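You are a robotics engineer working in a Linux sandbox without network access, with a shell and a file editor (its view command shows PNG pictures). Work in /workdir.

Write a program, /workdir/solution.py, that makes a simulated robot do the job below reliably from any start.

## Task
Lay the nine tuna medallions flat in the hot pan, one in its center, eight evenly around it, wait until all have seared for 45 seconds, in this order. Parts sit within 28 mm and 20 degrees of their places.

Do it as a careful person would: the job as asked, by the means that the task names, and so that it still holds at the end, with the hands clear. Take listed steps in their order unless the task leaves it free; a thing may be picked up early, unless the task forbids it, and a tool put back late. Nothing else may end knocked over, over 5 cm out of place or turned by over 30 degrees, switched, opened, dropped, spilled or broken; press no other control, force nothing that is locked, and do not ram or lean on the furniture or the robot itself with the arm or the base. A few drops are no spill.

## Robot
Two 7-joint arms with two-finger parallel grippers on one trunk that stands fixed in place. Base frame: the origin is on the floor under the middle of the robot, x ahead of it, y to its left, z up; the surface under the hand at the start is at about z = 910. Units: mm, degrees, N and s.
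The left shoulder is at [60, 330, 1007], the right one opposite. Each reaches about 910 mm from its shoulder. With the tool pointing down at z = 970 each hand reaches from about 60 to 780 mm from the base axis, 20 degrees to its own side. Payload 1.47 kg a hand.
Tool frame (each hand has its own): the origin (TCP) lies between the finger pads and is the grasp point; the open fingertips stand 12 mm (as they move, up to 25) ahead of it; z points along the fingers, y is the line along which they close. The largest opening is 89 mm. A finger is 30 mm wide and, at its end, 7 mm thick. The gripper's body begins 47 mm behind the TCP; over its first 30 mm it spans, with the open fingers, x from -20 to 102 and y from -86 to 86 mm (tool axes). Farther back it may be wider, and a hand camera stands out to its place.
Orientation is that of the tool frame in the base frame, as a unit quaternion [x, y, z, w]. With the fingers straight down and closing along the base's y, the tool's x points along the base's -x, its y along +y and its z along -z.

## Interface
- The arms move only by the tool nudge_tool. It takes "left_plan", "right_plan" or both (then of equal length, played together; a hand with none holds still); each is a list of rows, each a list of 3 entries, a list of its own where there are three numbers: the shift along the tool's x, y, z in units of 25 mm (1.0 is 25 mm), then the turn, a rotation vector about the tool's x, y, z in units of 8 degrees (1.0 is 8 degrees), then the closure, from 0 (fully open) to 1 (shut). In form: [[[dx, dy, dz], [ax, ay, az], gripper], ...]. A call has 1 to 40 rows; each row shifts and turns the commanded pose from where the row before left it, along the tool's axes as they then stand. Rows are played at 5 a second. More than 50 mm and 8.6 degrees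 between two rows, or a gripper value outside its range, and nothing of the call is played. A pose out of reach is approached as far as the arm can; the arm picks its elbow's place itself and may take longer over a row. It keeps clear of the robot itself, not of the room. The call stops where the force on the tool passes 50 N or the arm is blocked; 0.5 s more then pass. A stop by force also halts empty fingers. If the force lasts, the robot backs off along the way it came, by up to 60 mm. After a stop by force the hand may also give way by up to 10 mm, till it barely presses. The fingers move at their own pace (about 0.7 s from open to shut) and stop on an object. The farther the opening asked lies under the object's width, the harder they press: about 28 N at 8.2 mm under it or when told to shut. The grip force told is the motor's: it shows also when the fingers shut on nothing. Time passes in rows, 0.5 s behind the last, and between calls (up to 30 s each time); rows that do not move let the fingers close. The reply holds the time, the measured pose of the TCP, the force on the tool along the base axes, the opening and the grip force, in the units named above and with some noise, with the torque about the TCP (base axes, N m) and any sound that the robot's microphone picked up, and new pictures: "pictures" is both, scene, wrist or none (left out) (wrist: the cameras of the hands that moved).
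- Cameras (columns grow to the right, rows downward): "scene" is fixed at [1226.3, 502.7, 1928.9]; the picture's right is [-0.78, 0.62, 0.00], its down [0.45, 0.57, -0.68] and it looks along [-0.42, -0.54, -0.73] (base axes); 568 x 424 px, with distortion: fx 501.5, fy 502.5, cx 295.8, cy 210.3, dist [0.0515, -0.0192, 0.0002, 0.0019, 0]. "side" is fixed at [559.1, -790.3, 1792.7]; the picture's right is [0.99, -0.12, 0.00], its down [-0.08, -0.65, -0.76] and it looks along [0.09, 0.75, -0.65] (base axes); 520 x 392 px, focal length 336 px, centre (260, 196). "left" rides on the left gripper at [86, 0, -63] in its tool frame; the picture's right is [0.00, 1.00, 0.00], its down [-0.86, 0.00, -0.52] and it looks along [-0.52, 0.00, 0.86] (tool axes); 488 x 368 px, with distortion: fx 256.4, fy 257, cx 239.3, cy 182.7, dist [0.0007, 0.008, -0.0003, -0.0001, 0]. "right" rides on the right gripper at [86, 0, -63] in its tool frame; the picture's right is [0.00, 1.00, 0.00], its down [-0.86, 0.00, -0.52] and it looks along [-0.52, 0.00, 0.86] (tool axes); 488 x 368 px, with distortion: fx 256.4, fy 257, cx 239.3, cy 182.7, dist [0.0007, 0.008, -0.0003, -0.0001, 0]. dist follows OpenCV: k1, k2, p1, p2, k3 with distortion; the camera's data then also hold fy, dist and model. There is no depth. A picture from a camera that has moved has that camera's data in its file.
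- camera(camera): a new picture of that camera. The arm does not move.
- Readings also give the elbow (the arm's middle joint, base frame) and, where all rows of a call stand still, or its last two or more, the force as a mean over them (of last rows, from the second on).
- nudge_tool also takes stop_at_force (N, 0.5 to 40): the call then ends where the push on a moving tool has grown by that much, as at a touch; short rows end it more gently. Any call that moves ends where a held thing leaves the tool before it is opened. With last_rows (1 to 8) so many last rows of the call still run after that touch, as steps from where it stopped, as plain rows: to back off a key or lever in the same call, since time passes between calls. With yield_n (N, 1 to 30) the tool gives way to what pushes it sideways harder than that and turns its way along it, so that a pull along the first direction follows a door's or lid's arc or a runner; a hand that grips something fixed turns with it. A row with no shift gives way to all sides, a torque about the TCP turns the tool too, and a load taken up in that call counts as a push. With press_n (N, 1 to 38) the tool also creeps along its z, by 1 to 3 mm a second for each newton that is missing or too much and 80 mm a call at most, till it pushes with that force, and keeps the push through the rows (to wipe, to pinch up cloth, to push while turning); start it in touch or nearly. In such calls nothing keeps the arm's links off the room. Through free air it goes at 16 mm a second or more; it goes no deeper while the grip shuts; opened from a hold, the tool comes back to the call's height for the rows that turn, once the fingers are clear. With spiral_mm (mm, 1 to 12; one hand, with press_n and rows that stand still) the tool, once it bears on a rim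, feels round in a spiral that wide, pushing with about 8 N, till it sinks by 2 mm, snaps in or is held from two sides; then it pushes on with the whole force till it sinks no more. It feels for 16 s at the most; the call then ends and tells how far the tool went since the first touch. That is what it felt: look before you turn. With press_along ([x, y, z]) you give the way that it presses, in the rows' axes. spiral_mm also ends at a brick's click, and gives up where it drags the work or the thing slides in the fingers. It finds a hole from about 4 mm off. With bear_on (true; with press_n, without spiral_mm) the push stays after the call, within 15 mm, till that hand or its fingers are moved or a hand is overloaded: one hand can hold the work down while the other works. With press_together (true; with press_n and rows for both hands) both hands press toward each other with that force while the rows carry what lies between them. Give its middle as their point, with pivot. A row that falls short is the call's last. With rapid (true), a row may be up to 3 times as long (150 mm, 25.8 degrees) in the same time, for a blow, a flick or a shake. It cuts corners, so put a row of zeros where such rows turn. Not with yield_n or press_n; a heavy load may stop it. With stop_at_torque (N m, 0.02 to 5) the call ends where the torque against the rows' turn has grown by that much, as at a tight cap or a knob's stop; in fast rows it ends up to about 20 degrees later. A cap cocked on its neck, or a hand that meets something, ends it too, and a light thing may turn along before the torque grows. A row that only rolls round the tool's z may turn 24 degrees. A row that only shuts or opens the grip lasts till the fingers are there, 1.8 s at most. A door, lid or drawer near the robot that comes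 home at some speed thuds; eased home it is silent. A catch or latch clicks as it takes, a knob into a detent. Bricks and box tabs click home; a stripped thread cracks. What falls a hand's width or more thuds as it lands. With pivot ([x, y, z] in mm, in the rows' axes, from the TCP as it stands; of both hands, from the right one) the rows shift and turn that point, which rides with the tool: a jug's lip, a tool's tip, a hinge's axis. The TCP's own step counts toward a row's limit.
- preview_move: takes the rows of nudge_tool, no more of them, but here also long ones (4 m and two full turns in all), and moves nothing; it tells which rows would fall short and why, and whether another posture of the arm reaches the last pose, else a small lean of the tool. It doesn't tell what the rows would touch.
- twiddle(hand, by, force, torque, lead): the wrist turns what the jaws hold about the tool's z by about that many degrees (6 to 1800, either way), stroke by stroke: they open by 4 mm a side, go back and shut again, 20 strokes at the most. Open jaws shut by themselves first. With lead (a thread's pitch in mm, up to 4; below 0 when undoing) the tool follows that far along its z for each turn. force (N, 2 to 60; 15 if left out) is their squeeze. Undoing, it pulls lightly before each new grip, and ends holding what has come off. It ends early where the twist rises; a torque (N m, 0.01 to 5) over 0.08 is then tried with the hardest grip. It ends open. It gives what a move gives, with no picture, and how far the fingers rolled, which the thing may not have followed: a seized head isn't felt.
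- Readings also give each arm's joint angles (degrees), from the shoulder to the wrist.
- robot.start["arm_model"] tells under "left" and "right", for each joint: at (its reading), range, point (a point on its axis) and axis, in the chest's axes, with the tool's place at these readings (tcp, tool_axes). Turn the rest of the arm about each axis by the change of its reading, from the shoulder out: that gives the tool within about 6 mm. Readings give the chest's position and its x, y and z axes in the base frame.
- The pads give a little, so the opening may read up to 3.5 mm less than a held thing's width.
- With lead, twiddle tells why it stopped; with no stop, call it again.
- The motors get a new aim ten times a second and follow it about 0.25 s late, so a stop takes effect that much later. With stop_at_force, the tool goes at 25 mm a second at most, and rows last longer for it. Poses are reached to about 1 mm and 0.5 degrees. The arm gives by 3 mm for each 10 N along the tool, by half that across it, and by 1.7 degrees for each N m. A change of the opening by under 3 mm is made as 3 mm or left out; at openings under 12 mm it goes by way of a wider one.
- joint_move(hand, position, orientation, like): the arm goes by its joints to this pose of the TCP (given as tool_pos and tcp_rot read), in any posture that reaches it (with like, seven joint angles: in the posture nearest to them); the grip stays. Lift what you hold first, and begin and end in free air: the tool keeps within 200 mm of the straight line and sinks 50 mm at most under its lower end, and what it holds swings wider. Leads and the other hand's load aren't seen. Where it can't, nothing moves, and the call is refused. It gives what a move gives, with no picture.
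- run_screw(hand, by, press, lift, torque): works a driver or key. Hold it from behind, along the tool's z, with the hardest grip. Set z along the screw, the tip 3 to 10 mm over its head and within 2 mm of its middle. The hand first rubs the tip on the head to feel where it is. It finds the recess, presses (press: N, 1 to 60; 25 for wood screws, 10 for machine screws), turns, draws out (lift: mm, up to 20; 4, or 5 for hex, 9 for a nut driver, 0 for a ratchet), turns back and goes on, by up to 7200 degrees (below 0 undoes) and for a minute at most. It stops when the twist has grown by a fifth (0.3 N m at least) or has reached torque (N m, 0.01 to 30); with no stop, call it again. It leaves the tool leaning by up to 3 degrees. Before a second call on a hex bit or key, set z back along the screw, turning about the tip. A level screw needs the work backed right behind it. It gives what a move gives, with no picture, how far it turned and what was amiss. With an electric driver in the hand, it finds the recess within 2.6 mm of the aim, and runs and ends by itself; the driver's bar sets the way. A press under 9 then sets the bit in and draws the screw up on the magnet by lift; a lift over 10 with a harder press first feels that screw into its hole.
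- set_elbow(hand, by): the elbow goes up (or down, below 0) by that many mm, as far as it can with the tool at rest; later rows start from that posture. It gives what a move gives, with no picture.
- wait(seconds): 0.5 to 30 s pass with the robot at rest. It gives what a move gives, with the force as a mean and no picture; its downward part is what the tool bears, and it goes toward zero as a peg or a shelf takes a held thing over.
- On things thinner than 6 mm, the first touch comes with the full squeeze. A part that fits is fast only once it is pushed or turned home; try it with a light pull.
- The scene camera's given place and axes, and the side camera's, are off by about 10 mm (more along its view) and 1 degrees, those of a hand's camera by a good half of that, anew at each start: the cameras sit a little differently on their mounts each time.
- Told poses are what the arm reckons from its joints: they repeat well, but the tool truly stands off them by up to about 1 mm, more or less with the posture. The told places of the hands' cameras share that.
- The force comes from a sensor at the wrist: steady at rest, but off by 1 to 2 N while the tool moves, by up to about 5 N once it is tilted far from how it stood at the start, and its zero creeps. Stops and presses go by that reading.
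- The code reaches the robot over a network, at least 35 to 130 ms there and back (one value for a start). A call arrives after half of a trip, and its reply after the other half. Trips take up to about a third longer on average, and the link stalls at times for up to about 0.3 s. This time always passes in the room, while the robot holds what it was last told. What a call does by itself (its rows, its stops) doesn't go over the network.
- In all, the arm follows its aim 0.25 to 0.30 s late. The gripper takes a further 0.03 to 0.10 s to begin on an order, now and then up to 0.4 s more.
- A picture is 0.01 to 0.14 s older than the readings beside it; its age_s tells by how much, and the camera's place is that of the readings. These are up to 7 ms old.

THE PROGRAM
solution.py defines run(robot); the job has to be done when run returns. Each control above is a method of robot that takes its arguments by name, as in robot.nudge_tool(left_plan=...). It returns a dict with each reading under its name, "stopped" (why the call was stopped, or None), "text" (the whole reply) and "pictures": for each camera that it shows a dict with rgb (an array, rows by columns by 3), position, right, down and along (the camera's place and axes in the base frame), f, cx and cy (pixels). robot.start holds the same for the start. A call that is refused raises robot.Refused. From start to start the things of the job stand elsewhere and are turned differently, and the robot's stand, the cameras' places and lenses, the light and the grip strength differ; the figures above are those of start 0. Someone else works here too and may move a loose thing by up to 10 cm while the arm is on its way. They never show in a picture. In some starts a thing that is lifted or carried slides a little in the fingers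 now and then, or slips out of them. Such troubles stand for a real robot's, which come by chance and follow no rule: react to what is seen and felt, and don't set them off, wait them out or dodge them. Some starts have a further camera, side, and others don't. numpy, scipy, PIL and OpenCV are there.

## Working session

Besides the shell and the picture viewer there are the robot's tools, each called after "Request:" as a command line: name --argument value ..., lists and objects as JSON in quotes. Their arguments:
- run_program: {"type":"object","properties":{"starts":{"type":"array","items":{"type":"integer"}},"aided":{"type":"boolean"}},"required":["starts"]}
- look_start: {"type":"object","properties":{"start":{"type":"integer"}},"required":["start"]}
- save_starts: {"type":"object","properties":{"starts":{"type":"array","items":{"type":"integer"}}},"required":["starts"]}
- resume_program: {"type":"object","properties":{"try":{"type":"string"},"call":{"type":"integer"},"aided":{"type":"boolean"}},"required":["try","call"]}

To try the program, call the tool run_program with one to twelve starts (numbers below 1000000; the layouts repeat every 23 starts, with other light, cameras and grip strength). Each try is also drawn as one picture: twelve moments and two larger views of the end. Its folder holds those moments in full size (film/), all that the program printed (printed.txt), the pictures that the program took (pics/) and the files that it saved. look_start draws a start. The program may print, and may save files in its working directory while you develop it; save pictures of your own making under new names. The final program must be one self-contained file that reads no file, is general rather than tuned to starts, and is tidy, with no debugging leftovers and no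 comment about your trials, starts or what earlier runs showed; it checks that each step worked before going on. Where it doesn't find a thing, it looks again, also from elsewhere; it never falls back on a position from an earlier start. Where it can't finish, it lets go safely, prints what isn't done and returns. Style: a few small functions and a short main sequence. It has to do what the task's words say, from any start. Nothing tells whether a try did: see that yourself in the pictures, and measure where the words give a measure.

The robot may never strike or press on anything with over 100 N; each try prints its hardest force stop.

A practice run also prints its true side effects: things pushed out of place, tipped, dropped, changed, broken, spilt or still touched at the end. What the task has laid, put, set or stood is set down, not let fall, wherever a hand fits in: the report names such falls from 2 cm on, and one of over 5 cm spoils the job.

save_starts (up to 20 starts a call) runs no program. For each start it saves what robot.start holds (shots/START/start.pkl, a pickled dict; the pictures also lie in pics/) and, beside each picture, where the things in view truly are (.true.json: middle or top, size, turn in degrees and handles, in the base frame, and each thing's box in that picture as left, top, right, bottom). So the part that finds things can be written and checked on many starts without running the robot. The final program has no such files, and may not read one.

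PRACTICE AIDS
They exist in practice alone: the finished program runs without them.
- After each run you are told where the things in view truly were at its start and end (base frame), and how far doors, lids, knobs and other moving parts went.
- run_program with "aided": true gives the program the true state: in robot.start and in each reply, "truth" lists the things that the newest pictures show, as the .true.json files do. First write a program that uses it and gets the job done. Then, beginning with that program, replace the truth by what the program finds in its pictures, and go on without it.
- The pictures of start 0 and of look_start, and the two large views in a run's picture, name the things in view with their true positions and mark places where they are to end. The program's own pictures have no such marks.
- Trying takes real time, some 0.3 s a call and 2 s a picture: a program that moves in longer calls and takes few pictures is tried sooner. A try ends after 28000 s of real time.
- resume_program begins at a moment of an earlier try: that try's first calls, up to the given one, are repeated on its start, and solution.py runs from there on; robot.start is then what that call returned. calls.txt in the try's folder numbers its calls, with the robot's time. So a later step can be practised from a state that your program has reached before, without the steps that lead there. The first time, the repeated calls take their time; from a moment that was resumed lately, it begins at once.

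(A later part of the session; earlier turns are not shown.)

View /workdir/runs/024_start115/film.png

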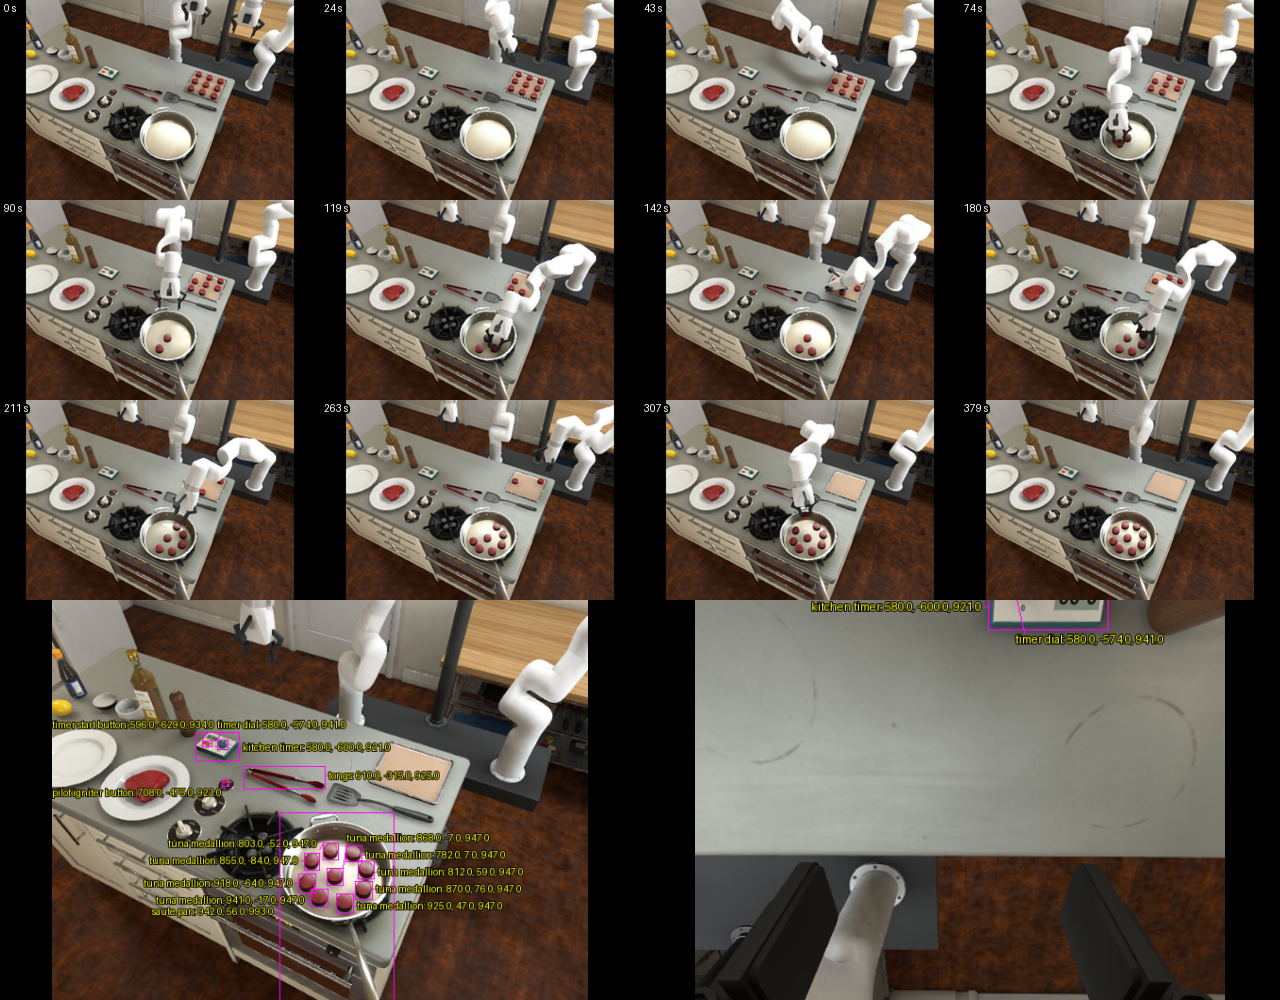

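View /workdir/runs/024_start122/film.png

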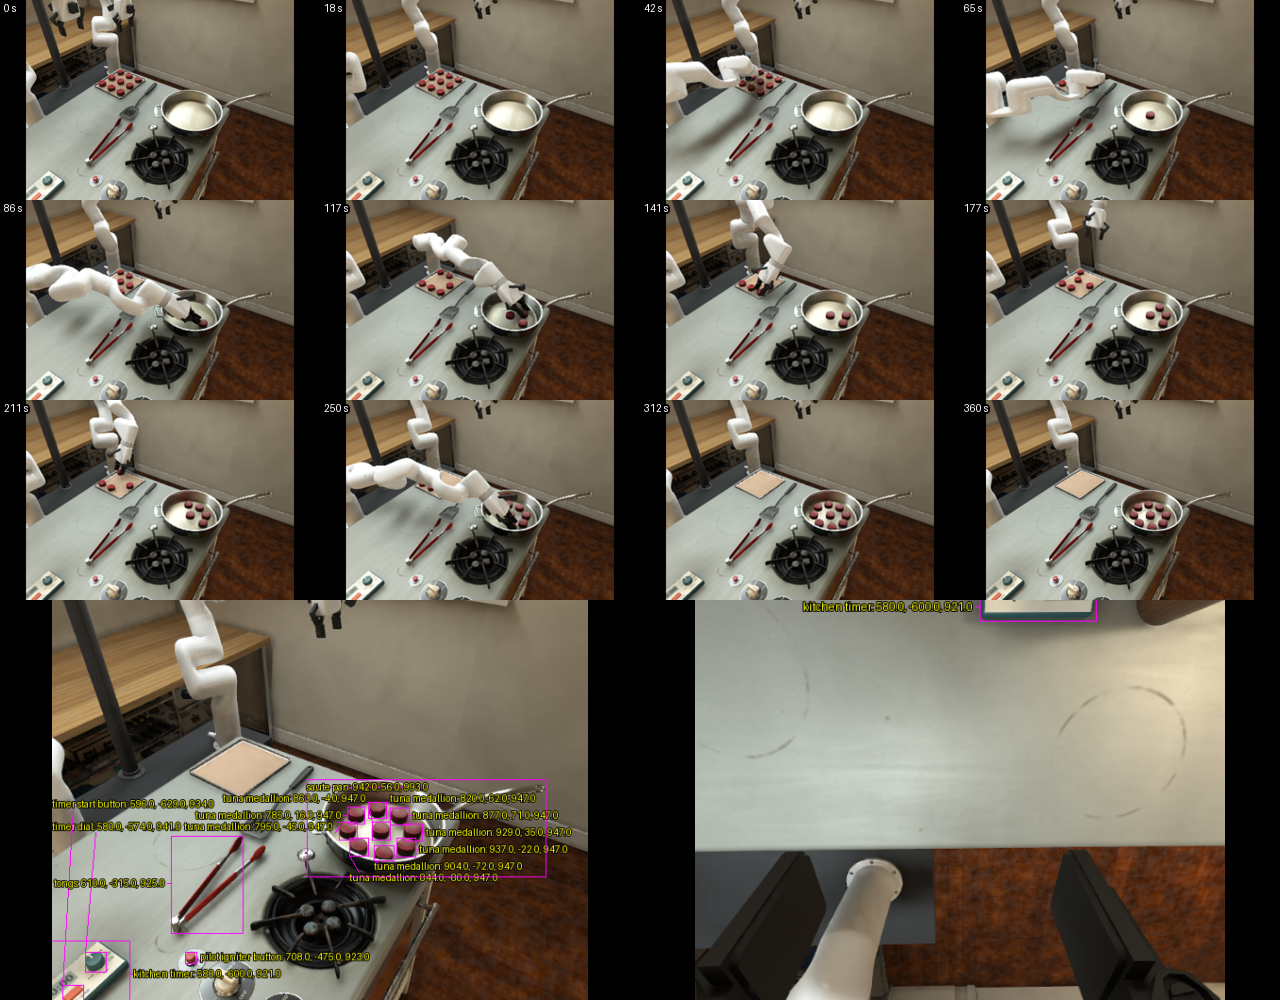

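```bash
cd /workdir && sed -n 1,440p solution.py
```

```text
"""Lay nine tuna medallions in the hot pan, one in the centre and eight around it, and let them sear.

Units are mm, degrees, N and s, in the robot's base frame. A hand's attitude is given by the azimuth
that it faces, the lean of its fingers from straight down toward that azimuth, and a sideways bank.
"""
import contextlib
import itertools
from collections import namedtuple

import cv2
import numpy as np
from scipy import ndimage
from scipy.optimize import least_squares, linear_sum_assignment
from scipy.signal import fftconvolve
from scipy.spatial.transform import Rotation

UP = np.array([0.0, 0.0, 1.0])

# The job and the sizes of its things.
COUNT, RING, SEAR_TIME = 9, 78.0, 45.0
NEAR_ENOUGH, WELL_PLACED, TOLERANCE = 7.0, 14.0, 25.0
RADIUS, THICK, SEARED = 21.0, 22.0, 12.0
COUNTER = 910.0
TRAY_FLOOR, PAN_FLOOR, PAN_RIM = COUNTER + 4, COUNTER + 25.5, COUNTER + 85.5
PAN_BASE, PAN_INNER, PAN_OUTER, PAN_LOOP = 115.0, 131.0, 139.5, 175.0

# The arms and grippers.
SHOULDER = {"left": np.array([60.0, 330.0, 1007.0]), "right": np.array([60.0, -330.0, 1007.0])}
INWARD = {"left": -1.0, "right": 1.0}
ARM_LENGTH, HAND_LENGTH, WRIST_OFFSET = 648.5, 246.7, 76.0
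CAMERA = np.array([86.0, 0.0, -63.0])
TIP, HALF_FINGER, TIP_GAP, PUSH_HEIGHT = 23.6, 15.0, 7.5, 12.0
WIDE, READY, RELEASED, HOLDING, NARROW = 89.0, 56.0, 48.0, 38.7, 14.0
GRIP_FORCE = 5.0
# Balls (x, y, z, radius; tool frame) that outline a hand opened to RELEASED.
FINGERS = [(sx * x, sy * y, z, r) for sx in (-1, 1) for sy in (-1, 1) for x, y, z, r in [
    (11.5, 27.5, 20, 4), (10, 29, 11, 5), (10, 29.5, 3, 5.5), (9, 31, -11, 7), (9, 35, -22, 7), (8, 50, -37, 7),
    (3, 66, -46, 7)]]
PALM = [(x, sy * y, z, r) for sy in (-1, 1) for x, y, z, r in [
    (0, 36, -63, 18), (0, 26, -90, 26), (0, 12, -130, 36), (0, 0, -170, 40), (-35, 0, -215, 45), (-76, 0, -247, 45),
    (35, 12, -62, 15), (60, 12, -62, 15), (86, 12, -63, 18)]
    + [(-52, 12, z, 3.5) for z in (-87, -93.5, -100, -106.5, -113)]]
OUTLINE = np.array(FINGERS + PALM)

LEANS = np.array([0, 8, 15, 20, 25, 30, 35, 40, 45, 50, 54, 57.5])
IMPOSSIBLE = 1000.0

# foot: the point of the supporting surface under the middle; facing: the azimuth that a tilted one
# looks toward; rise: how far it is lifted off that surface.
Piece = namedtuple("Piece", "foot tilt facing rise", defaults=(0, 0, 0))
Lay = namedtuple("Lay", "cost azimuth bank short")
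FLAT = [(0, 0, 0)]
ANY_REST = (FLAT + [(0, 0, THICK)] + [(90, a, 0) for a in range(0, 180, 20)]
            + [(t, a, 0) for t in (25, 45) for a in range(0, 360, 30)])


class Trouble(Exception):
    """The job cannot go on."""


# ---------------------------------------------------------------- geometry

def heading(azimuth):
    a = np.radians(azimuth)
    return np.stack([np.cos(a), np.sin(a), 0 * a], -1)


def bearing(origin, point):
    return np.degrees(np.arctan2(point[1] - origin[1], point[0] - origin[0]))


def apart(a, b):
    """Level distance."""
    return np.linalg.norm((a - b)[..., :2], axis=-1)


def at_height(point, z):
    return np.array([point[0], point[1], z])


def in_pan(point, pan):
    return apart(point, pan) < PAN_INNER


def beside_pan(point, pan):
    """Outside the pan, but too close to its rim and loop handle to be reached from above."""
    return PAN_INNER <= apart(point, pan) < PAN_LOOP + 35


def lies_flat(piece):
    return not (piece.tilt or piece.rise)


def attitude(azimuth, lean, bank=0.0):
    angles = np.stack(np.broadcast_arrays(azimuth, bank, -lean), -1)
    return Rotation.from_euler("ZXY", angles, degrees=True) * Rotation.from_rotvec([np.pi, 0, 0])


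def tip_pose(point, azimuth, lean):
    """The pose that puts the fingers' lowest edge at the point."""
    rot = attitude(azimuth, lean)
    return point - rot.apply([-HALF_FINGER, 0, TIP]), rot


def grip_pose(foot, azimuth, lean, bank=0.0):
    """The pose that holds a medallion standing at foot, close to the pads' lowest corner."""
    t, rot = np.radians(lean), attitude(azimuth, lean, bank)
    ahead = np.maximum(TIP * np.sin(t) - HALF_FINGER * np.cos(t), 0)
    below = TIP_GAP + TIP * np.cos(t) + HALF_FINGER * np.sin(t)
    offset = attitude(azimuth, 0.0, bank).apply(np.stack([ahead, 0 * t, below], -1))
    return foot - offset + np.multiply.outer(RADIUS * np.abs(np.sin(np.radians(bank))), UP), rot


def spare_reach(side, pos, rot):
    """How far the arm is from being fully stretched at this pose."""
    axis = rot.apply(UP)
    wrist = pos - HAND_LENGTH * axis - SHOULDER[side]
    across = np.linalg.norm(np.cross(wrist, axis), axis=-1)
    return ARM_LENGTH - np.hypot((wrist * axis).sum(-1), across - WRIST_OFFSET)


def within_reach(side, pos, rot, spare):
    """The pose, drawn back toward the shoulder as far as the arm needs."""
    back = -heading(bearing(SHOULDER[side], pos))
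    tries = pos + np.outer(np.arange(0, 600, 2), back)
    return tries[np.argmax(spare_reach(side, tries, rot) > spare)], rot


def clear_of_pan(point, pan):
    """The point, raised as far as a loaded hand needs to pass over the pan and its loop handle."""
    return at_height(point, max(point[2], PAN_RIM + 55 - max(apart(point, pan) - PAN_OUTER - 85, 0)))


# ---------------------------------------------------------------- seeing

def project(pic, points):
    d = points - pic["position"]
    depth = np.maximum(d @ pic["along"], 1.0)
    x, y = (np.clip(d @ pic[axis] / depth, -1.3, 1.3) for axis in ("right", "down"))
    k1, k2, p1, p2, k3 = pic.get("dist", np.zeros(5))
    r = x * x + y * y
    gain = 1 + r * (k1 + r * (k2 + r * k3))
    u = x * gain + 2 * p1 * x * y + p2 * (r + 2 * x * x)
    v = y * gain + 2 * p2 * x * y + p1 * (r + 2 * y * y)
    return np.stack([pic["cx"] + pic["f"] * u, pic["cy"] + pic.get("fy", pic["f"]) * v], -1)


def along_rays(pic, points, z):
    """Where the camera's rays through the points meet the level z."""
    rays = points - pic["position"]
    return pic["position"] + rays * (z - pic["position"][2]) / rays[:, 2:]


def level_grid(centre, span, step=1.0):
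    s = np.arange(-span, span + step / 2, step)
    x, y = np.meshgrid(s, s, indexing="ij")
    return centre + np.stack([x, y, 0 * x], -1)


def sample(pic, image, grid):
    return cv2.remap(np.float32(image), np.float32(project(pic, grid)), None, cv2.INTER_LINEAR)


def fill_hull(image, points, value):
    return cv2.fillConvexPoly(image, cv2.convexHull(np.int32(np.round(points * 16))), value, shift=4)


def peaks(score, grid, least, spacing):
    """The grid's points with locally best scores, best first."""
    score, found = score.copy(), []
    while score.max() > least:
        found.append(grid[np.unravel_index(score.argmax(), score.shape)])
        score[apart(grid, found[-1]) < spacing] = least
    return found


def faint(image, share):
    """Where the image stays under this share of its strongest value nearby."""
    return image < share * ndimage.maximum_filter(cv2.GaussianBlur(image, (0, 0), 2), 41)


def tuna_evidence(pic):
    """+1 where the picture is tuna red, -1 where it is not, 0 where glare or a finger hides the view."""
    r, g, b = np.log(cv2.GaussianBlur(np.float32(pic["rgb"]), (0, 0), 0.8) + 14).transpose(2, 0, 1)
    redness = np.minimum(r - g - 1.15 * (g - b), r - g)
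    mirrored = faint(redness, 0.32) & faint(np.exp(r) - np.exp(r - redness), 0.25)
    reddish = ndimage.binary_opening((redness > 0.17) & ~mirrored, iterations=2)
    red = ndimage.binary_propagation(ndimage.binary_erosion(reddish & (redness > 0.38)), mask=reddish)
    around = ndimage.binary_dilation(red, iterations=20) & ~red
    ground = np.median(redness[around]) if around.any() else 0.0
    glare = around & ((redness > max(ground + 0.07, 0.01)) | ((r > np.log(235)) & (redness > -0.02)))
    evidence = np.float32(np.select([ndimage.binary_fill_holes(red), glare], [1, 0], -1))
    for finger in pic.get("fingers", []):
        fill_hull(evidence, project(pic, finger), 0)
    return evidence


def without_pan(pic, pan):
    """The picture with no evidence where the pan hides the counter."""
    circle = heading(np.arange(0, 360, 10))
    outline = np.vstack([at_height(pan, PAN_RIM) + (PAN_OUTER + 2) * circle, pan + PAN_BASE * circle])
    return dict(pic, evidence=fill_hull(pic["evidence"].copy(), project(pic, outline), 0))


def red_spots(pic):
    """Rough places of medallion-sized red things anywhere on the counter."""
    grid = level_grid(np.array([550, 0, TRAY_FLOOR + THICK / 2]), 600, 3.0)
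    red = np.float32(sample(pic, tuna_evidence(pic), grid) > 0)
    return peaks(cv2.GaussianBlur(red, (0, 0), 3.5) - cv2.GaussianBlur(red, (0, 0), 10), grid, 0.4, 40)


def find_rims(pic, centre, span, step, least):
    """Middles of the circles of the pan's size at the height of its rim, best first."""
    grid = level_grid(at_height(centre, PAN_RIM), span + 150, step)
    grey = np.log(cv2.GaussianBlur(pic["rgb"].mean(2), (0, 0), 0.8) + 15)
    seen = cv2.erode(sample(pic, np.ones_like(grey), grid), np.ones((7, 7))) > 0.99
    gx, gy = np.gradient(cv2.GaussianBlur(sample(pic, grey, grid), (0, 0), 0.8))
    edges = seen * (gx + 1j * gy) ** 2 / (gx * gx + gy * gy + 0.001)
    around = level_grid(np.zeros(3), 150, step)
    ring = np.exp(-0.5 * ((np.linalg.norm(around, axis=-1) - PAN_OUTER) / step) ** 2)
    kernel = ring / ring.sum() * np.exp(-2j * np.arctan2(around[..., 1], around[..., 0]))
    return [at_height(p, PAN_FLOOR) for p in peaks(fftconvolve(edges, kernel, "same").real, grid, least, 100)]


def height_of(piece):
    t = np.radians(piece.tilt)
    return piece.rise + THICK * np.cos(t) + 2 * RADIUS * np.sin(t)


def silhouette(pic, piece, grid, seared=0.0):
    """The cells of a level 1 mm grid that the piece, less a seared layer, covers in the picture."""
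    circle = RADIUS * heading(np.arange(0, 360, 15))
    edges = np.vstack([circle + THICK / 2 * UP, circle + (seared - THICK / 2) * UP])
    tipped = Rotation.from_rotvec(piece.tilt * heading(piece.facing + 90), degrees=True).apply(edges)
    cells = along_rays(pic, piece.foot + height_of(piece) / 2 * UP + tipped, grid[0, 0, 2]) - grid[0, 0]
    return fill_hull(np.zeros(grid.shape[:2], np.float32), cells[:, 1::-1], 1)


def unexplained(pic, grid, pieces):
    evidence = sample(pic, pic["evidence"], grid)
    for piece in pieces:
        evidence *= 1 - silhouette(pic, piece, grid)
    return evidence


def best_shift(pics, evidence, piece, grid):
    """The piece's best fitting shift, and there the red it explains, the area against it and its whole area."""
    shapes = [silhouette(pic, piece, grid) for pic in pics]
    gain = sum(cv2.matchTemplate(e, s, cv2.TM_CCORR) for e, s in zip(evidence, shapes))
    i, j = np.unravel_index(cv2.GaussianBlur(gain, (0, 0), 1.5).argmax(), gain.shape)
    covered = np.array(evidence)[:, i:i + len(grid), j:j + len(grid)]
    play = cv2.getStructuringElement(cv2.MORPH_ELLIPSE, (3, 3))
    explained = np.maximum(covered, 0) * [cv2.dilate(shape, play) for shape in shapes]
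    against = np.maximum(-covered, 0) * [cv2.erode(silhouette(pic, piece, grid, SEARED), play, iterations=2)
                                         for pic in pics]
    return np.array([i - len(gain) // 2, j - len(gain) // 2, 0]), explained.sum(), against.sum(), np.sum(shapes)


def fit_piece(pics, near, others, rests):
    """The medallion near a point that best explains the red that the others leave, or None."""
    window = level_grid(near + THICK / 2 * UP, 64)
    evidence = [unexplained(pic, window, others) for pic in pics]
    best, best_score = None, 0.0
    for rest in rests:
        piece = Piece(near, *rest)
        shift, explained, against, area = best_shift(pics, evidence, piece, window[16:-16, 16:-16])
        score = (explained - against) * (1.0 if lies_flat(piece) else 0.96)
        if score > max(best_score, 0.3 * area) and against < 0.2 * explained:
            best, best_score = Piece(near + shift, *rest), score
    return best


def find_pieces(pics, centre, span, rests):
    """The medallions that lie around centre, on the surface at its height."""
    grid = level_grid(centre + THICK / 2 * UP, span + 30)
    untried, pieces = apart(grid, centre) < span, []
    evidence = [unexplained(pic, grid, []) for pic in pics]
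    for _ in range(3 * COUNT):
        score = cv2.GaussianBlur(np.mean(evidence, 0), (0, 0), 8) * untried
        if score.max() < 0.25:
            break
        seed = at_height(grid[np.unravel_index(score.argmax(), score.shape)], centre[2])
        untried &= apart(grid, seed) > 15
        piece = fit_piece(pics, seed, pieces, rests)
        if piece:
            pieces.append(piece)
            evidence = [e * (1 - silhouette(pic, piece, grid)) for e, pic in zip(evidence, pics)]
    for _ in range(len(pieces)):
        piece = fit_piece(pics, pieces.pop(0).foot, pieces, rests)
        pieces += [piece] if piece else []
    return pieces


def remounted(pic, mount):
    """The picture with its camera shifted and turned, in its own axes, by mount."""
    axes = np.array([pic["right"], pic["down"], pic["along"]])
    right, down, along = Rotation.from_rotvec(mount[3:] @ axes, degrees=True).apply(axes)
    return dict(pic, position=pic["position"] + mount[:3] @ axes, right=right, down=down, along=along)


def fit_mount(pics, centre):
    """The camera correction that makes the pictures agree on the medallions, or None."""
    seen = [[p.foot + THICK / 2 * UP for p in find_pieces([pic], centre, 170, FLAT)] for pic in pics]
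    pairs = [(pics[i], a, pics[j], b) for i, j in itertools.combinations(range(len(pics)), 2)
             for a in seen[i] for b in seen[j] if apart(a, b) < 35]

    def moved(pic, point, mount):
        new = remounted(pic, mount)
        ray = sum((point - pic["position"]) @ pic[axis] * new[axis] for axis in ("right", "down", "along"))
        return along_rays(new, new["position"] + ray[None], point[2])[0, :2]

    def misfit(mount):
        gaps = [moved(p, a, mount) - moved(q, b, mount) for p, a, q, b in pairs]
        return np.concatenate(gaps + [mount / [6, 6, 8, 0.6, 0.6, 0.6]])

    if len(pairs) < 10:
        return None
    fit = least_squares(misfit, np.zeros(6), loss="soft_l1", x_scale=[6, 6, 8, 0.6, 0.6, 0.6], ftol=1e-3)
    return fit.x if np.percentile(np.abs(fit.fun), 85) < 2 else None


# ---------------------------------------------------------------- planning

def lack(value, wanted):
    return np.maximum(wanted - value, 0)


def pose_cost(side, pos, rot, opening, pan, others):
    """How hard each of these poses is: near the end of the reach, the pan's wall or other medallions."""
    def gap(level, vertical):
        outside = np.hypot(np.maximum(level, 0), np.maximum(vertical, 0))
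        return (outside + np.minimum(np.maximum(level, vertical), 0) - OUTLINE[:, 3]).min(1)

    shape = OUTLINE[:, :3].copy()
    shape[:len(FINGERS), 1] += np.sign(shape[:len(FINGERS), 1]) * (opening - RELEASED) / 2
    balls = pos[:, None] + shape @ rot.inv().as_matrix()
    out = apart(balls, pan)
    from_inside = np.maximum(PAN_INNER - out, out - PAN_LOOP)
    wall = gap(np.where(in_pan(pos, pan)[:, None], from_inside, out - PAN_OUTER), balls[..., 2] - PAN_RIM)
    spare = spare_reach(side, pos, rot)
    cost = 0.5 * lack(wall, 9) ** 2 + 0.2 * lack(spare, 15) + IMPOSSIBLE * ((spare < 1.5) | (wall < -3))
    for foot in others:
        if apart(foot, pos).min() < 90:
            cost += 0.5 * lack(gap(apart(balls, foot) - RADIUS, balls[..., 2] - foot[2] - THICK), 4) ** 2
    return cost


def plan_picks(side, foot, pan, others, avoid=()):
    """For each lean, the cost and azimuth of the best grasp. Facing inward keeps the wrist bent."""
    lean, swing = (a.ravel() for a in np.meshgrid(LEANS, np.arange(-60, 101, 10), indexing="ij"))
    azimuth = bearing(SHOULDER[side], foot) + INWARD[side] * swing
    pos, rot = grip_pose(foot, azimuth, lean)
    folded = np.clip(spare_reach(side, pos, rot) / 100 - 0.4, 0, 1)
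    cost = pose_cost(side, pos, rot, READY, pan, others) + folded * np.abs(swing - 70) * (0.01 + 0.003 * lean)
    for failed in avoid:
        cost += 0.1 * lack(np.abs((azimuth - failed + 90) % 180 - 90), 50)
    cost, azimuth = cost.reshape(len(LEANS), -1), azimuth.reshape(len(LEANS), -1)
    return cost.min(1), azimuth[np.arange(len(LEANS)), cost.argmin(1)]


def plan_push(side, foot, direction, pan, others):
    """The cost and pose of the easiest way to meet a medallion's upper edge with the nearly shut fingertips."""
    lean, swing = (a.ravel() for a in np.meshgrid(np.arange(35, 61, 2.5), (-12, -6, 0, 6, 12)))
    behind = RADIUS - 1 + (THICK - PUSH_HEIGHT) / np.tan(np.radians(lean))
    point = foot - behind[:, None] * heading(direction + swing) + PUSH_HEIGHT * UP
    pos, rot = tip_pose(point, direction + swing, lean)
    cost = pose_cost(side, pos, rot, NARROW, pan, others) + 0.1 * np.abs(swing)
    return cost.min(), within_reach(side, pos[cost.argmin()], rot[cost.argmin()], 0.5)


def plan_lays(side, place, pan, others):
    """For each lean, the best way to lay a medallion at the place, or short of it to be slid there."""
    options = np.meshgrid(LEANS, (-35, -20, -10, -5, 0, 5, 10, 20, 35), (-14, -7, 0, 7, 14),
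                          (0, 3, 6, 11, 16, 21, 26, 32, 40), indexing="ij")
    lean, swing, bank, short = (a.ravel() for a in options)
    azimuth = bearing(SHOULDER[side], place) + swing
    ahead, slid = heading(azimuth), short > NEAR_ENOUGH
    foot = place - short[:, None] * ahead
    cost = 0.05 * lean + 0.03 * np.abs(swing) + 0.3 * np.abs(bank) + np.where(slid, 10 + 0.1 * short, short)
    cost += slid * min(plan_push(side, place, bearing(SHOULDER[side], place), pan, others)[0], 60)
    for other in others:
        cost += IMPOSSIBLE * (apart(foot, other) < 2 * RADIUS + 2)
        cost += slid * lack(apart(foot - 40 * ahead, other), 38) ** 2
    pos, rot = grip_pose(foot, azimuth, lean, bank)
    cost += IMPOSSIBLE * ((spare_reach(side, pos, rot) < 0) | (slid & (lean < 45)))
    worth = np.flatnonzero(cost < IMPOSSIBLE)
    if len(worth):
        cost[worth] += pose_cost(side, pos[worth], rot[worth], RELEASED, pan, others)
    rows = cost.reshape(len(LEANS), -1)
    best = rows.argmin(1) + rows.shape[1] * np.arange(len(LEANS))
    return Lay(cost[best], azimuth[best], bank[best], short[best])


def plan_pattern(pan):
    """The nine places relative to the pan's middle, the ring turned to where it is easiest to reach."""
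    def effort(ring):
        return sum(min(plan_lays(side, pan + spot, pan, [pan]).cost.min() for side in SHOULDER) for spot in ring)

    rings = [RING * heading(turn + np.arange(0, 360, 45)) for turn in (0, -7, 7, -14)]
    return np.vstack([np.zeros(3), min(rings, key=effort)])


# ---------------------------------------------------------------- a hand

class Hand:
    def __init__(self, robot, side):
        self.robot, self.side, self.reply = robot, side, robot.start
        self.opening, self.squeeze, self.mount, self.parked = WIDE, HOLDING, np.zeros(6), False

    def reading(self, name):
        return np.array(self.reply[f"{self.side}_{name}"])

    def pose(self):
        return self.reading("tool_pos"), Rotation.from_quat(self.reading("tcp_rot"))

    def play(self, rows, **options):
        """Play the rows with the present opening; True if nothing stopped them."""
        rows = [[list(shift), list(turn), 1 - self.opening / WIDE] for shift, turn in rows]
        for first in range(0, len(rows), 40):
            self.reply = self.robot.nudge_tool(**{f"{self.side}_plan": rows[first:first + 40]}, **options)
            if self.reply["stopped"]:
                return False
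        return True

    def go(self, *poses, step=45.0, **options):
        """Move through the poses in straight lines; True if the last one was reached."""
        (pos, rot), rows = self.pose(), []
        for to_pos, to_rot in poses:
            turn = (rot.inv() * to_rot).as_rotvec(degrees=True)
            n = int(max(np.linalg.norm(to_pos - pos) / step, np.linalg.norm(turn) / 8.4)) + 1
            for i in range(n):
                now = rot * Rotation.from_rotvec(turn * i / n, degrees=True)
                rows.append(((now.inv().apply(to_pos - pos) / n / 25).tolist(), (turn / n / 8).tolist()))
            pos, rot = to_pos, to_rot
        self.parked = False
        return self.play(rows, **options) and np.linalg.norm(self.pose()[0] - pos) < 8

    def travel(self, to_pos, to_rot, pan):
        """Move to a pose in free air, over the pan where it is in the way; True if it was reached."""
        pos, rot = self.pose()
```

```bash
cd /workdir && sed -n 441,876p solution.py
```

```text
        turn = (rot.inv() * to_rot).as_rotvec(degrees=True)
        n = int(max(np.linalg.norm(to_pos - pos) / 42, np.linalg.norm(turn) / 8)) + 1
        way = [within_reach(self.side, clear_of_pan(pos + s * (to_pos - pos), pan),
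                            rot * Rotation.from_rotvec(s * turn, degrees=True), 3) for s in np.arange(1, n) / n]
        return self.go(*way, (to_pos, to_rot), step=49.0)

    def lower(self, pos, rot):
        """Sink gently into the pose, stopping at a touch; how far above it the hand stays."""
        for _ in range(2):
            way = [within_reach(self.side, pos + 25 * UP, rot, 1)] if self.pose()[0][2] > pos[2] + 30 else []
            self.go(*way, (pos, rot), step=5, stop_at_force=3)
            if self.pose()[0][2] < pos[2] + 4:
                break
        return self.pose()[0][2] - pos[2]

    def set_opening(self, opening):
        self.opening = opening
        for _ in range(3):
            self.play([([0, 0, 0], [0, 0, 0])])
            if abs(self.reading("gripper_width") - opening) < 3.5:
                return

    def grip(self):
        """Close gently on a medallion, and anew where the hold is not steady."""
        for _ in range(3):
            self.set_opening(self.squeeze)
            force = self.reading("gripper_force")
            change = 0.15 * np.clip(force - GRIP_FORCE, -1, 1)
            self.squeeze = np.clip(self.squeeze + change, HOLDING - 0.5, HOLDING + 0.3)
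            if 0.3 < force / GRIP_FORCE < 2.4 and not self.reply["stopped"]:
                return
            self.set_opening(READY)

    def holds(self):
        return NARROW < self.opening < 2 * RADIUS and self.reading("gripper_force") > 0.9

    def rest_pose(self):
        return SHOULDER[self.side] + 380 * heading(-27 * INWARD[self.side]) + 190 * UP, attitude(0.0, 10.0)

    def unfold(self):
        """Go to the rest pose with the elbow up and the camera on the far side of the hand."""
        pos, rot = self.rest_pose()
        self.reply = self.robot.joint_move(hand=self.side, position=pos.tolist(), orientation=rot.as_quat().tolist(),
                                           like=[-35, -15, 0, 90, 0, 85, -30])
        self.parked = True

    def annotated(self, pic):
        """The picture with the camera's correction, the fingers' place in it and its tuna evidence."""
        (pos, rot), half = self.pose(), self.reading("gripper_width") / 2
        finger = np.array([(x, half + y, z) for x in (-16, 16) for y, z in ((-1, 25), (10, 25), (-1, -30), (25, -30))])
        pic = dict(remounted(pic, self.mount), fingers=[pos + rot.apply(finger * [1, s, 1]) for s in (-1, 1)])
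        return dict(pic, evidence=tuna_evidence(pic))

    def look(self):
        return self.annotated(self.robot.camera(camera=self.side)["pictures"][self.side])

    def sees(self, foot, nearest, farthest):
        """Where the camera now sees medallions within these distances from foot."""
        return [p.foot for p in find_pieces([self.look()], foot, 60, FLAT) if nearest <= apart(p.foot, foot) < farthest]


# ---------------------------------------------------------------- the job

class Cook:
    def __init__(self, robot):
        self.robot = robot
        self.hands = {side: Hand(robot, side) for side in SHOULDER}
        self.pan = self.tray = self.pattern = None
        self.pieces, self.failed_picks = [], []
        self.attempts, self.moves_left = np.zeros(COUNT), 3 * COUNT

    def park(self, hand):
        if not hand.parked:
            if not hand.travel(*hand.rest_pose(), self.pan) or abs(hand.reading("joint angles")[2]) > 60:
                hand.unfold()
            hand.parked = True

    def use(self, side):
        """The hand of this side, with the other one out of its way."""
        self.park(self.hands["left" if side == "right" else "right"])
        return self.hands[side]

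    def nearest_hand(self, point):
        """The hand that comes to the point most easily, and not across the pan."""
        if not in_pan(point, self.pan):
            point = point + lack(apart(point, self.pan), 450) * heading(bearing(self.pan, point))
        return self.use(min(SHOULDER, key=lambda s: apart(SHOULDER[s], point) + 80 * self.hands[s].parked))

    def view(self, hand, target, swing, least_lean, distance):
        """A picture of the target, which stays clear of the fingers in it."""
        shoulder = SHOULDER[hand.side]
        swing += np.clip((760 - apart(shoulder, target)) / 4, 0, 50)
        for lean in range(least_lean, 60, 5):
            rot = attitude(bearing(shoulder, target) + INWARD[hand.side] * swing, lean)
            pos = clear_of_pan(target - rot.apply(CAMERA + distance * np.array([-0.37, 0, 0.93])), self.pan)
            if spare_reach(hand.side, pos, rot) > 0:
                break
        if not hand.holds():
            hand.opening = WIDE
        hand.travel(*within_reach(hand.side, pos, rot, 15), self.pan)
        return hand.look()

    def views(self, hand, target):
        return [self.view(hand, target, *how) for how in ((30, 50, 290), (0, 30, 330), (-25, 5, 240))]

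    def find_things(self):
        """Find the tray and the likely places of the pan, roughly."""
        pics = self.robot.start["pictures"]
        for _ in range(3):
            spots = np.array([spot for pic in pics.values() for spot in red_spots(pic)])
            rims = [rim for name in ("scene", "side") if name in pics
                    for rim in find_rims(pics[name], np.array([600, 0]), 600, 3.0, 0.5)]
            if len(spots) >= 5 and rims:
                close = apart(spots[:, None], spots) < 130
                self.tray = at_height(spots[close[close.sum(1).argmax()]].mean(0), TRAY_FLOOR)
                return sorted(rims, key=lambda rim: apart(rim, self.tray))
            for hand in self.hands.values():
                hand.unfold()
            pics = {name: self.robot.camera(camera=name)["pictures"][name] for name in pics}
        raise Trouble("the medallions or the pan are not to be seen")

    def calibrate(self, hand):
        """Learn how the hand's camera sits from several looks at the tray, and note what lies there."""
        for _ in range(3):
            pics = self.views(hand, self.tray)
            mount = fit_mount(pics, self.tray)
            if mount is not None:
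                hand.mount = mount
                self.pieces = find_pieces([remounted(pic, mount) for pic in pics], self.tray, 170, FLAT)
                return
            self.recentre_tray(pics[1])
        raise Trouble(f"the {hand.side} camera's pictures of the tray do not agree")

    def recentre_tray(self, pic):
        spots = [s for s in red_spots(pic) if apart(s, self.tray) < 220 and apart(s, self.pan) > 220]
        if spots:
            self.tray = at_height(np.mean(spots, 0), TRAY_FLOOR)

    def prepare(self):
        likely = self.find_things()
        self.pan = likely[0]
        for hand in self.hands.values():
            hand.unfold()
        for side in sorted(SHOULDER, key=lambda s: -apart(SHOULDER[s], self.pan)):
            self.calibrate(self.use(side))
        for self.pan, swing in itertools.product(likely, (0, 25)):
            if self.track_pan(self.view(self.nearest_hand(self.pan), self.pan, swing, 45, 360), 130, 0.5):
                self.check_pan(self.nearest_hand(self.pan))
                self.pattern = plan_pattern(self.pan)
                return
        raise Trouble("the pan is not to be seen")

    def track_pan(self, pic, span, least):
        rims = find_rims(pic, self.pan, span, 1.0, least)
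        if rims:
            self.pan = rims[0]
        return bool(rims)

    def survey(self, centre):
        """Look at the pan or at a stretch of counter from three sides and renew what is known of it."""
        inside = in_pan(centre, self.pan)
        pics = self.views(self.nearest_hand(centre), self.pan if inside else centre)
        if inside:
            self.track_pan(pics[1], 130, 0.4)
            centre, span = self.pan, PAN_BASE
        else:
            pics = [without_pan(pic, self.pan) for pic in pics]
            centre, span = at_height(centre, TRAY_FLOOR), 170

        def here(piece):
            return in_pan(piece.foot, self.pan) == inside and apart(piece.foot, centre) < span + 15

        found = [p for p in find_pieces(pics, centre, span, ANY_REST) if here(p)]
        self.pieces = found + [p for p in self.pieces if not here(p)]

    def hiding_places(self, first):
        """Where missing medallions may lie, the likeliest places first."""
        yield from (first, self.tray, self.pan)
        towards = bearing(self.pan, self.tray)
        yield self.pan + 210 * heading(towards)
        for name in sorted(self.robot.start["pictures"], reverse=True):
            spots = red_spots(self.robot.camera(camera=name)["pictures"][name])
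            yield from [spot for spot in sorted(spots, key=lambda spot: apart(spot, first))
                        if apart(spot, self.pan) > PAN_INNER and all(apart(spot, p.foot) > 40 for p in self.pieces)][:2]
        for turn in (-55, 55):
            yield self.pan + 210 * heading(towards + turn)

    def recount(self, first):
        """Look for all the medallions anew, beginning at this point."""
        self.pieces = [p for p in self.pieces if in_pan(p.foot, self.pan)]
        looked = []
        for place in self.hiding_places(first):
            centre = self.pan if in_pan(place, self.pan) else at_height(place, TRAY_FLOOR)
            if all(apart(centre, spot) > 60 for spot in looked):
                self.survey(centre)
                looked.append(centre)
            if len(self.pieces) >= COUNT:
                return

    def above(self, hand, pose, height):
        return within_reach(hand.side, clear_of_pan(pose[0] + height * UP, self.pan), pose[1], 8)

    def pick(self, hand, foot, azimuth, lean):
        """Take up the medallion near foot with a gentle grip; True if it is held."""
        hand.opening = READY
        if not hand.travel(*self.above(hand, grip_pose(foot, azimuth, lean), 60), self.pan):
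            hand.unfold()
            return False
        found = hand.sees(foot, 0, 15)
        if not found:
            return False
        pose = grip_pose(found[0], azimuth, lean)
        if hand.lower(*pose) < 4 and not hand.sees(found[0], 9, 30):
            hand.grip()
        return any(hand.go(self.above(hand, pose, 40), step=20) for _ in range(3)) and hand.holds()

    def carry(self, hand, pose):
        """Bring the held medallion to the pose, going on where it has only slid in the fingers."""
        for _ in range(6):
            if not hand.holds() or np.linalg.norm(hand.pose()[0] - pose[0]) < 8:
                return hand.holds()
            hand.travel(*pose, self.pan)
        return False

    def set_down(self, hand, pos, rot):
        """Lower the held medallion until it touches, and let go; False if it met something higher up."""
        landed = hand.lower(pos - UP, rot) < 13
        if landed:
            hand.set_opening(RELEASED)
        self.withdraw(hand)
        return landed

    def stroke(self, hand, first, last):
        """Lower the nearly shut fingertips into the first pose and draw them to the last."""
        hand.opening = NARROW
        if hand.travel(*self.above(hand, first, 45), self.pan) and hand.lower(*first) < 4:
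            hand.go(within_reach(hand.side, *last, 0), step=4, stop_at_force=5)
        self.withdraw(hand)

    def withdraw(self, hand):
        pos, rot = hand.pose()
        hand.go((pos + 20 * UP - rot.apply(8 * UP), rot), self.above(hand, (pos, rot), 60), step=28)

    def check_pan(self, hand):
        """Look into the pan and renew what is known of it."""
        pic = self.view(hand, self.pan, 0, 45, 250)
        self.track_pan(pic, 130, 0.4)
        outside = [p for p in self.pieces if not in_pan(p.foot, self.pan)]
        self.pieces = outside + find_pieces([pic], self.pan, PAN_BASE, FLAT)

    def slide(self, hand, index):
        """Push a medallion that lies short of its place on to it, beyond the reach of the grip."""
        for _ in range(2):
            place = self.pan + self.pattern[index]
            foot, *others = sorted((p.foot for p in self.pieces), key=lambda f: apart(f, place))
            direction = bearing(foot, place)
            outward = heading(direction) @ heading(bearing(SHOULDER[hand.side], place))
            if not NEAR_ENOUGH < apart(foot, place) < 55 or outward < 0.8:
                return
            cost, first = plan_push(hand.side, foot - 5 * heading(direction), direction, self.pan, others)
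            if cost > 40:
                return
            self.stroke(hand, first, plan_push(hand.side, place, direction, self.pan, others)[1])
            self.check_pan(hand)

    def topple(self, piece):
        """Stroke over a medallion that leans, stands on edge or lies on others, so that it falls flat."""
        def room(way):
            end = piece.foot + 35 * way
            others = [apart(end, p.foot) - RADIUS for p in self.pieces if p is not piece]
            return min(others + [abs(apart(end, self.pan) - PAN_INNER), 45]) - 0.02 * apart(end, self.pan)

        facings = {0: range(0, 360, 45), 90: (piece.facing, piece.facing + 180)}.get(piece.tilt, [piece.facing])
        way = max(map(heading, facings), key=room)
        top = piece.foot + max(height_of(piece) - 11, THICK + 3) * UP
        hand = self.nearest_hand(top)
        ends = [top - 45 * way, top + 25 * way]
        if in_pan(top, self.pan):
            ends = [end + lack(PAN_BASE - 5, apart(end, self.pan)) * heading(bearing(end, self.pan)) for end in ends]
        costs, azimuths = plan_picks(hand.side, max(ends, key=lambda p: apart(p, SHOULDER[hand.side])), self.pan, [])
        best = np.argmin(costs + 0.1 * np.abs(LEANS - 20))
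        self.stroke(hand, *(tip_pose(end, azimuths[best], LEANS[best]) for end in ends))

    def draw_out(self, piece, swing):
        """Reach under the pan's rim for a medallion that has fallen there, and bring it into the open."""
        hand, azimuth = self.nearest_hand(piece.foot), bearing(piece.foot, self.pan) + swing
        foot = at_height(piece.foot, COUNTER + 2)
        clear = foot - lack(apart(foot, self.pan), PAN_LOOP + 52) * heading(azimuth)
        inner, outer = grip_pose(foot, azimuth, 55.0), grip_pose(clear + 2 * UP, azimuth, 55.0)
        hand.opening = READY
        if hand.travel(*self.above(hand, outer, 60), self.pan) and hand.lower(*outer) < 6:
            hand.go(inner, step=5, stop_at_force=3)
            hand.grip()
            hand.go(outer, step=5, stop_at_force=5)
            hand.set_opening(RELEASED)
        self.withdraw(hand)

    def pan_in_place(self, hand):
        """Whether the pan still stands where it was last seen."""
        before, rims = self.pan, find_rims(hand.look(), self.pan, 20, 1.0, 0.12)
        if not (rims and apart(rims[0], before) < 6):
            self.track_pan(self.view(hand, before, 0, 45, 330), 130, 0.4)
        return apart(self.pan, before) < 8

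    def lay(self, hand, pose):
        """Bring the held medallion into the pan and set it down; True if that worked."""
        hover = self.above(hand, pose, 60)
        return (self.carry(hand, hover) and self.pan_in_place(hand) and self.carry(hand, hover)
                and self.set_down(hand, *pose))

    def transfer(self, piece, index, side):
        """Move one medallion to a place of the pattern and see where it has come to lie."""
        others = [p for p in self.pieces if p is not piece]
        feet = [p.foot for p in others]
        avoid = [azimuth for foot, azimuth in self.failed_picks if apart(foot, piece.foot) < 12]
        costs, azimuths = plan_picks(side, piece.foot, self.pan, feet, avoid)
        lays = plan_lays(side, self.pan + self.pattern[index], self.pan, feet)
        best = np.argmin(costs + lays.cost)
        lean, lay, hand = LEANS[best], Lay(*(a[best] for a in lays)), self.use(side)
        foot = self.pan + self.pattern[index] - lay.short * heading(lay.azimuth)
        picked = self.pick(hand, piece.foot, azimuths[best], lean)
        laid = picked and self.lay(hand, grip_pose(foot, lay.azimuth, lean, lay.bank))
        self.attempts[index] += laid or in_pan(piece.foot, self.pan)
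        if laid:
            self.pieces = others
            self.check_pan(hand)
            if len(self.pieces) == len(others) + 1:
                return self.slide(hand, index)
        elif not picked:
            self.failed_picks.append((piece.foot, azimuths[best]))
        back = grip_pose(piece.foot, azimuths[best], lean)
        if hand.holds() and self.carry(hand, self.above(hand, back, 40)) and not self.set_down(hand, *back):
            raise Trouble("a medallion can neither be laid nor put back")
        self.recount(at_height(hand.pose()[0], TRAY_FLOOR))

    def next_move(self):
        """Share the places out among the medallions; the (piece, place's index, side) to move next, or None."""
        places, feet = self.pan + self.pattern, np.array([p.foot for p in self.pieces]).reshape(-1, 3)
        off = apart(feet[:, None], places)
        placed = off < np.select([self.attempts < 2, self.attempts < 4], [WELL_PLACED, TOLERANCE - 3], 30)
        loose, free = np.flatnonzero(~placed.any(1)), np.flatnonzero(~placed.any(0))
        if not len(loose) or not len(free):
            return None
        sides, strayed = list(SHOULDER), in_pan(feet, self.pan)
        picks = np.array([[plan_picks(s, feet[m], self.pan, np.delete(feet, m, 0))[0] for s in sides] for m in loose])
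        lays = np.array([[plan_lays(s, places[p], self.pan, feet[placed.any(1)]).cost for s in sides] for p in free])
        by_side = (picks[:, None] + lays[None]).min(3) + [self.hands[s].parked for s in sides]
        cost = np.minimum(by_side.min(2), IMPOSSIBLE)
        bias = strayed[loose, None] * (0.3 * off[np.ix_(loose, free)] - 100 * (free == 0))
        moves = [(loose[m], free[p], sides[by_side[m, p].argmin()])
                 for m, p in zip(*linear_sum_assignment(cost + bias)) if cost[m, p] < IMPOSSIBLE]

        def urgency(move):
            m, p, side = move
            distance = apart(places[p], SHOULDER[side])
            return strayed[m], p == 0, distance > 905, not self.hands[side].parked, distance

        if not moves:
            return None
        m, p, side = max(moves, key=urgency)
        return self.pieces[m], p, side

    def right_strays(self):
        """Bring medallions that have fallen awkwardly to where they can be gripped."""
        for swing in (0, -20, 20):
            strays = [p for p in self.pieces if beside_pan(p.foot, self.pan) or not lies_flat(p)]
            if not strays or self.moves_left <= COUNT:
                return
            self.moves_left -= 1
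            if beside_pan(strays[0].foot, self.pan):
                self.draw_out(strays[0], swing)
            else:
                self.topple(strays[0])
            self.recount(strays[0].foot)

    def arrange(self):
        """Work until no medallion that can be moved is off its place."""
        if len(self.pieces) != COUNT:
            self.recount(self.tray)
        while self.moves_left:
            self.right_strays()
            move = self.next_move()
            if not move:
                return
            self.moves_left -= 1
            self.transfer(*move)

    def empty_places(self):
        """Look closely into the pan and count the places that have no medallion lying flat on them."""
        self.survey(self.pan)
        return sum(not any(lies_flat(p) and apart(p.foot, place) < TOLERANCE for p in self.pieces)
                   for place in self.pan + self.pattern)

    def fill_pan(self):
        """Lay the medallions and put right what a close look shows; how many places stay empty."""
        for _ in range(3):
            self.arrange()
            empty = self.empty_places()
            if not empty:
                break
        return empty

    def stand_clear(self):
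        """Set down what is still held, and draw both hands back."""
        for hand in self.hands.values():
            with contextlib.suppress(self.robot.Refused):
                if hand.holds():
                    pos, rot = hand.pose()
                    hand.go((at_height(pos, COUNTER + THICK), rot), step=4, stop_at_force=3)
                    hand.set_opening(RELEASED)
                    self.withdraw(hand)
                if self.pan is not None:
                    self.park(hand)


def sear(robot):
    until = robot.wait(seconds=0.5)["t"] + SEAR_TIME
    while robot.wait(seconds=SEAR_TIME / 3)["t"] < until:
        pass


def run(robot):
    cook = Cook(robot)
    try:
        cook.prepare()
        empty = cook.fill_pan()
    except (Trouble, robot.Refused) as reason:
        print(f"Not done: the medallions are not all laid and seared, as {reason}.")
        return
    finally:
        cook.stand_clear()
    sear(robot)
    if empty:
        print(f"Not done: {empty} of the {COUNT} places in the pan have no medallion lying flat on them.")
    else:
        print(f"Done: all {COUNT} medallions lie in their places and have seared for {SEAR_TIME:.0f} s.")
```

```bash
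cd /workdir && cmp solution.py runs/024_start115/solution.py && cat pv.py && ls runs/024_start115/pics | head -12 && cat runs/024_start115/pics/$(ls runs/024_start115/pics | grep json | sed -n 8p)
python - <<'E'
import glob,json,os
for s in range(112,124):
    fs=sorted(f for f in glob.glob(f'runs/024_start{s}/pics/*.json') if 'true' not in f)
    print(s,len(fs))
E
```

```text
import sys, glob, json
from PIL import Image, ImageDraw
out,nc=sys.argv[1],int(sys.argv[2]); ims=[]
for a in sys.argv[3:]:
    run,*ts=a.split(':')
    calls=[l.split() for l in open(f'runs/{run}/calls.txt') if l.split()[-1]=='camera']
    fs=sorted(f for f in glob.glob(f'runs/{run}/pics/*.png') if not f.split('/')[-1].startswith('000'))
    for t in ts:
        i=min(range(len(calls)),key=lambda i:abs(float(calls[i][1])-float(t)))
        im=Image.open(fs[i]).convert('RGB').resize((488,368)); ImageDraw.Draw(im).text((4,4),f'{run} {calls[i][1]}',fill='yellow'); ims.append(im)
o=Image.new('RGB',(488*nc,368*((len(ims)+nc-1)//nc)))
for i,im in enumerate(ims): o.paste(im,(i%nc*488,i//nc*368))
o.save(out)
000_left.json
000_left.png
000_right.json
000_right.png
000_scene.json
000_scene.png
000_side.json
000_side.png
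005_left.json
005_left.png
008_left.json
008_left.png
{"position": [480.1, -74.8, 1167.8], "right": [0.7942, 0.6076, 0.0004], "down": [0.5759, -0.7525, -0.3196], "along": [-0.1938, 0.2541, -0.9475], "f": 256.4, "cx": 239.3, "cy": 182.7, "fy": 257.0, "dist": [0.0007, 0.008, -0.0003, -0.0001, 0], "model": "radial", "age_s": 0.091}112 54
113 57
114 52
115 62
116 54
117 57
118 62
119 56
120 57
121 57
122 63
123 58
```

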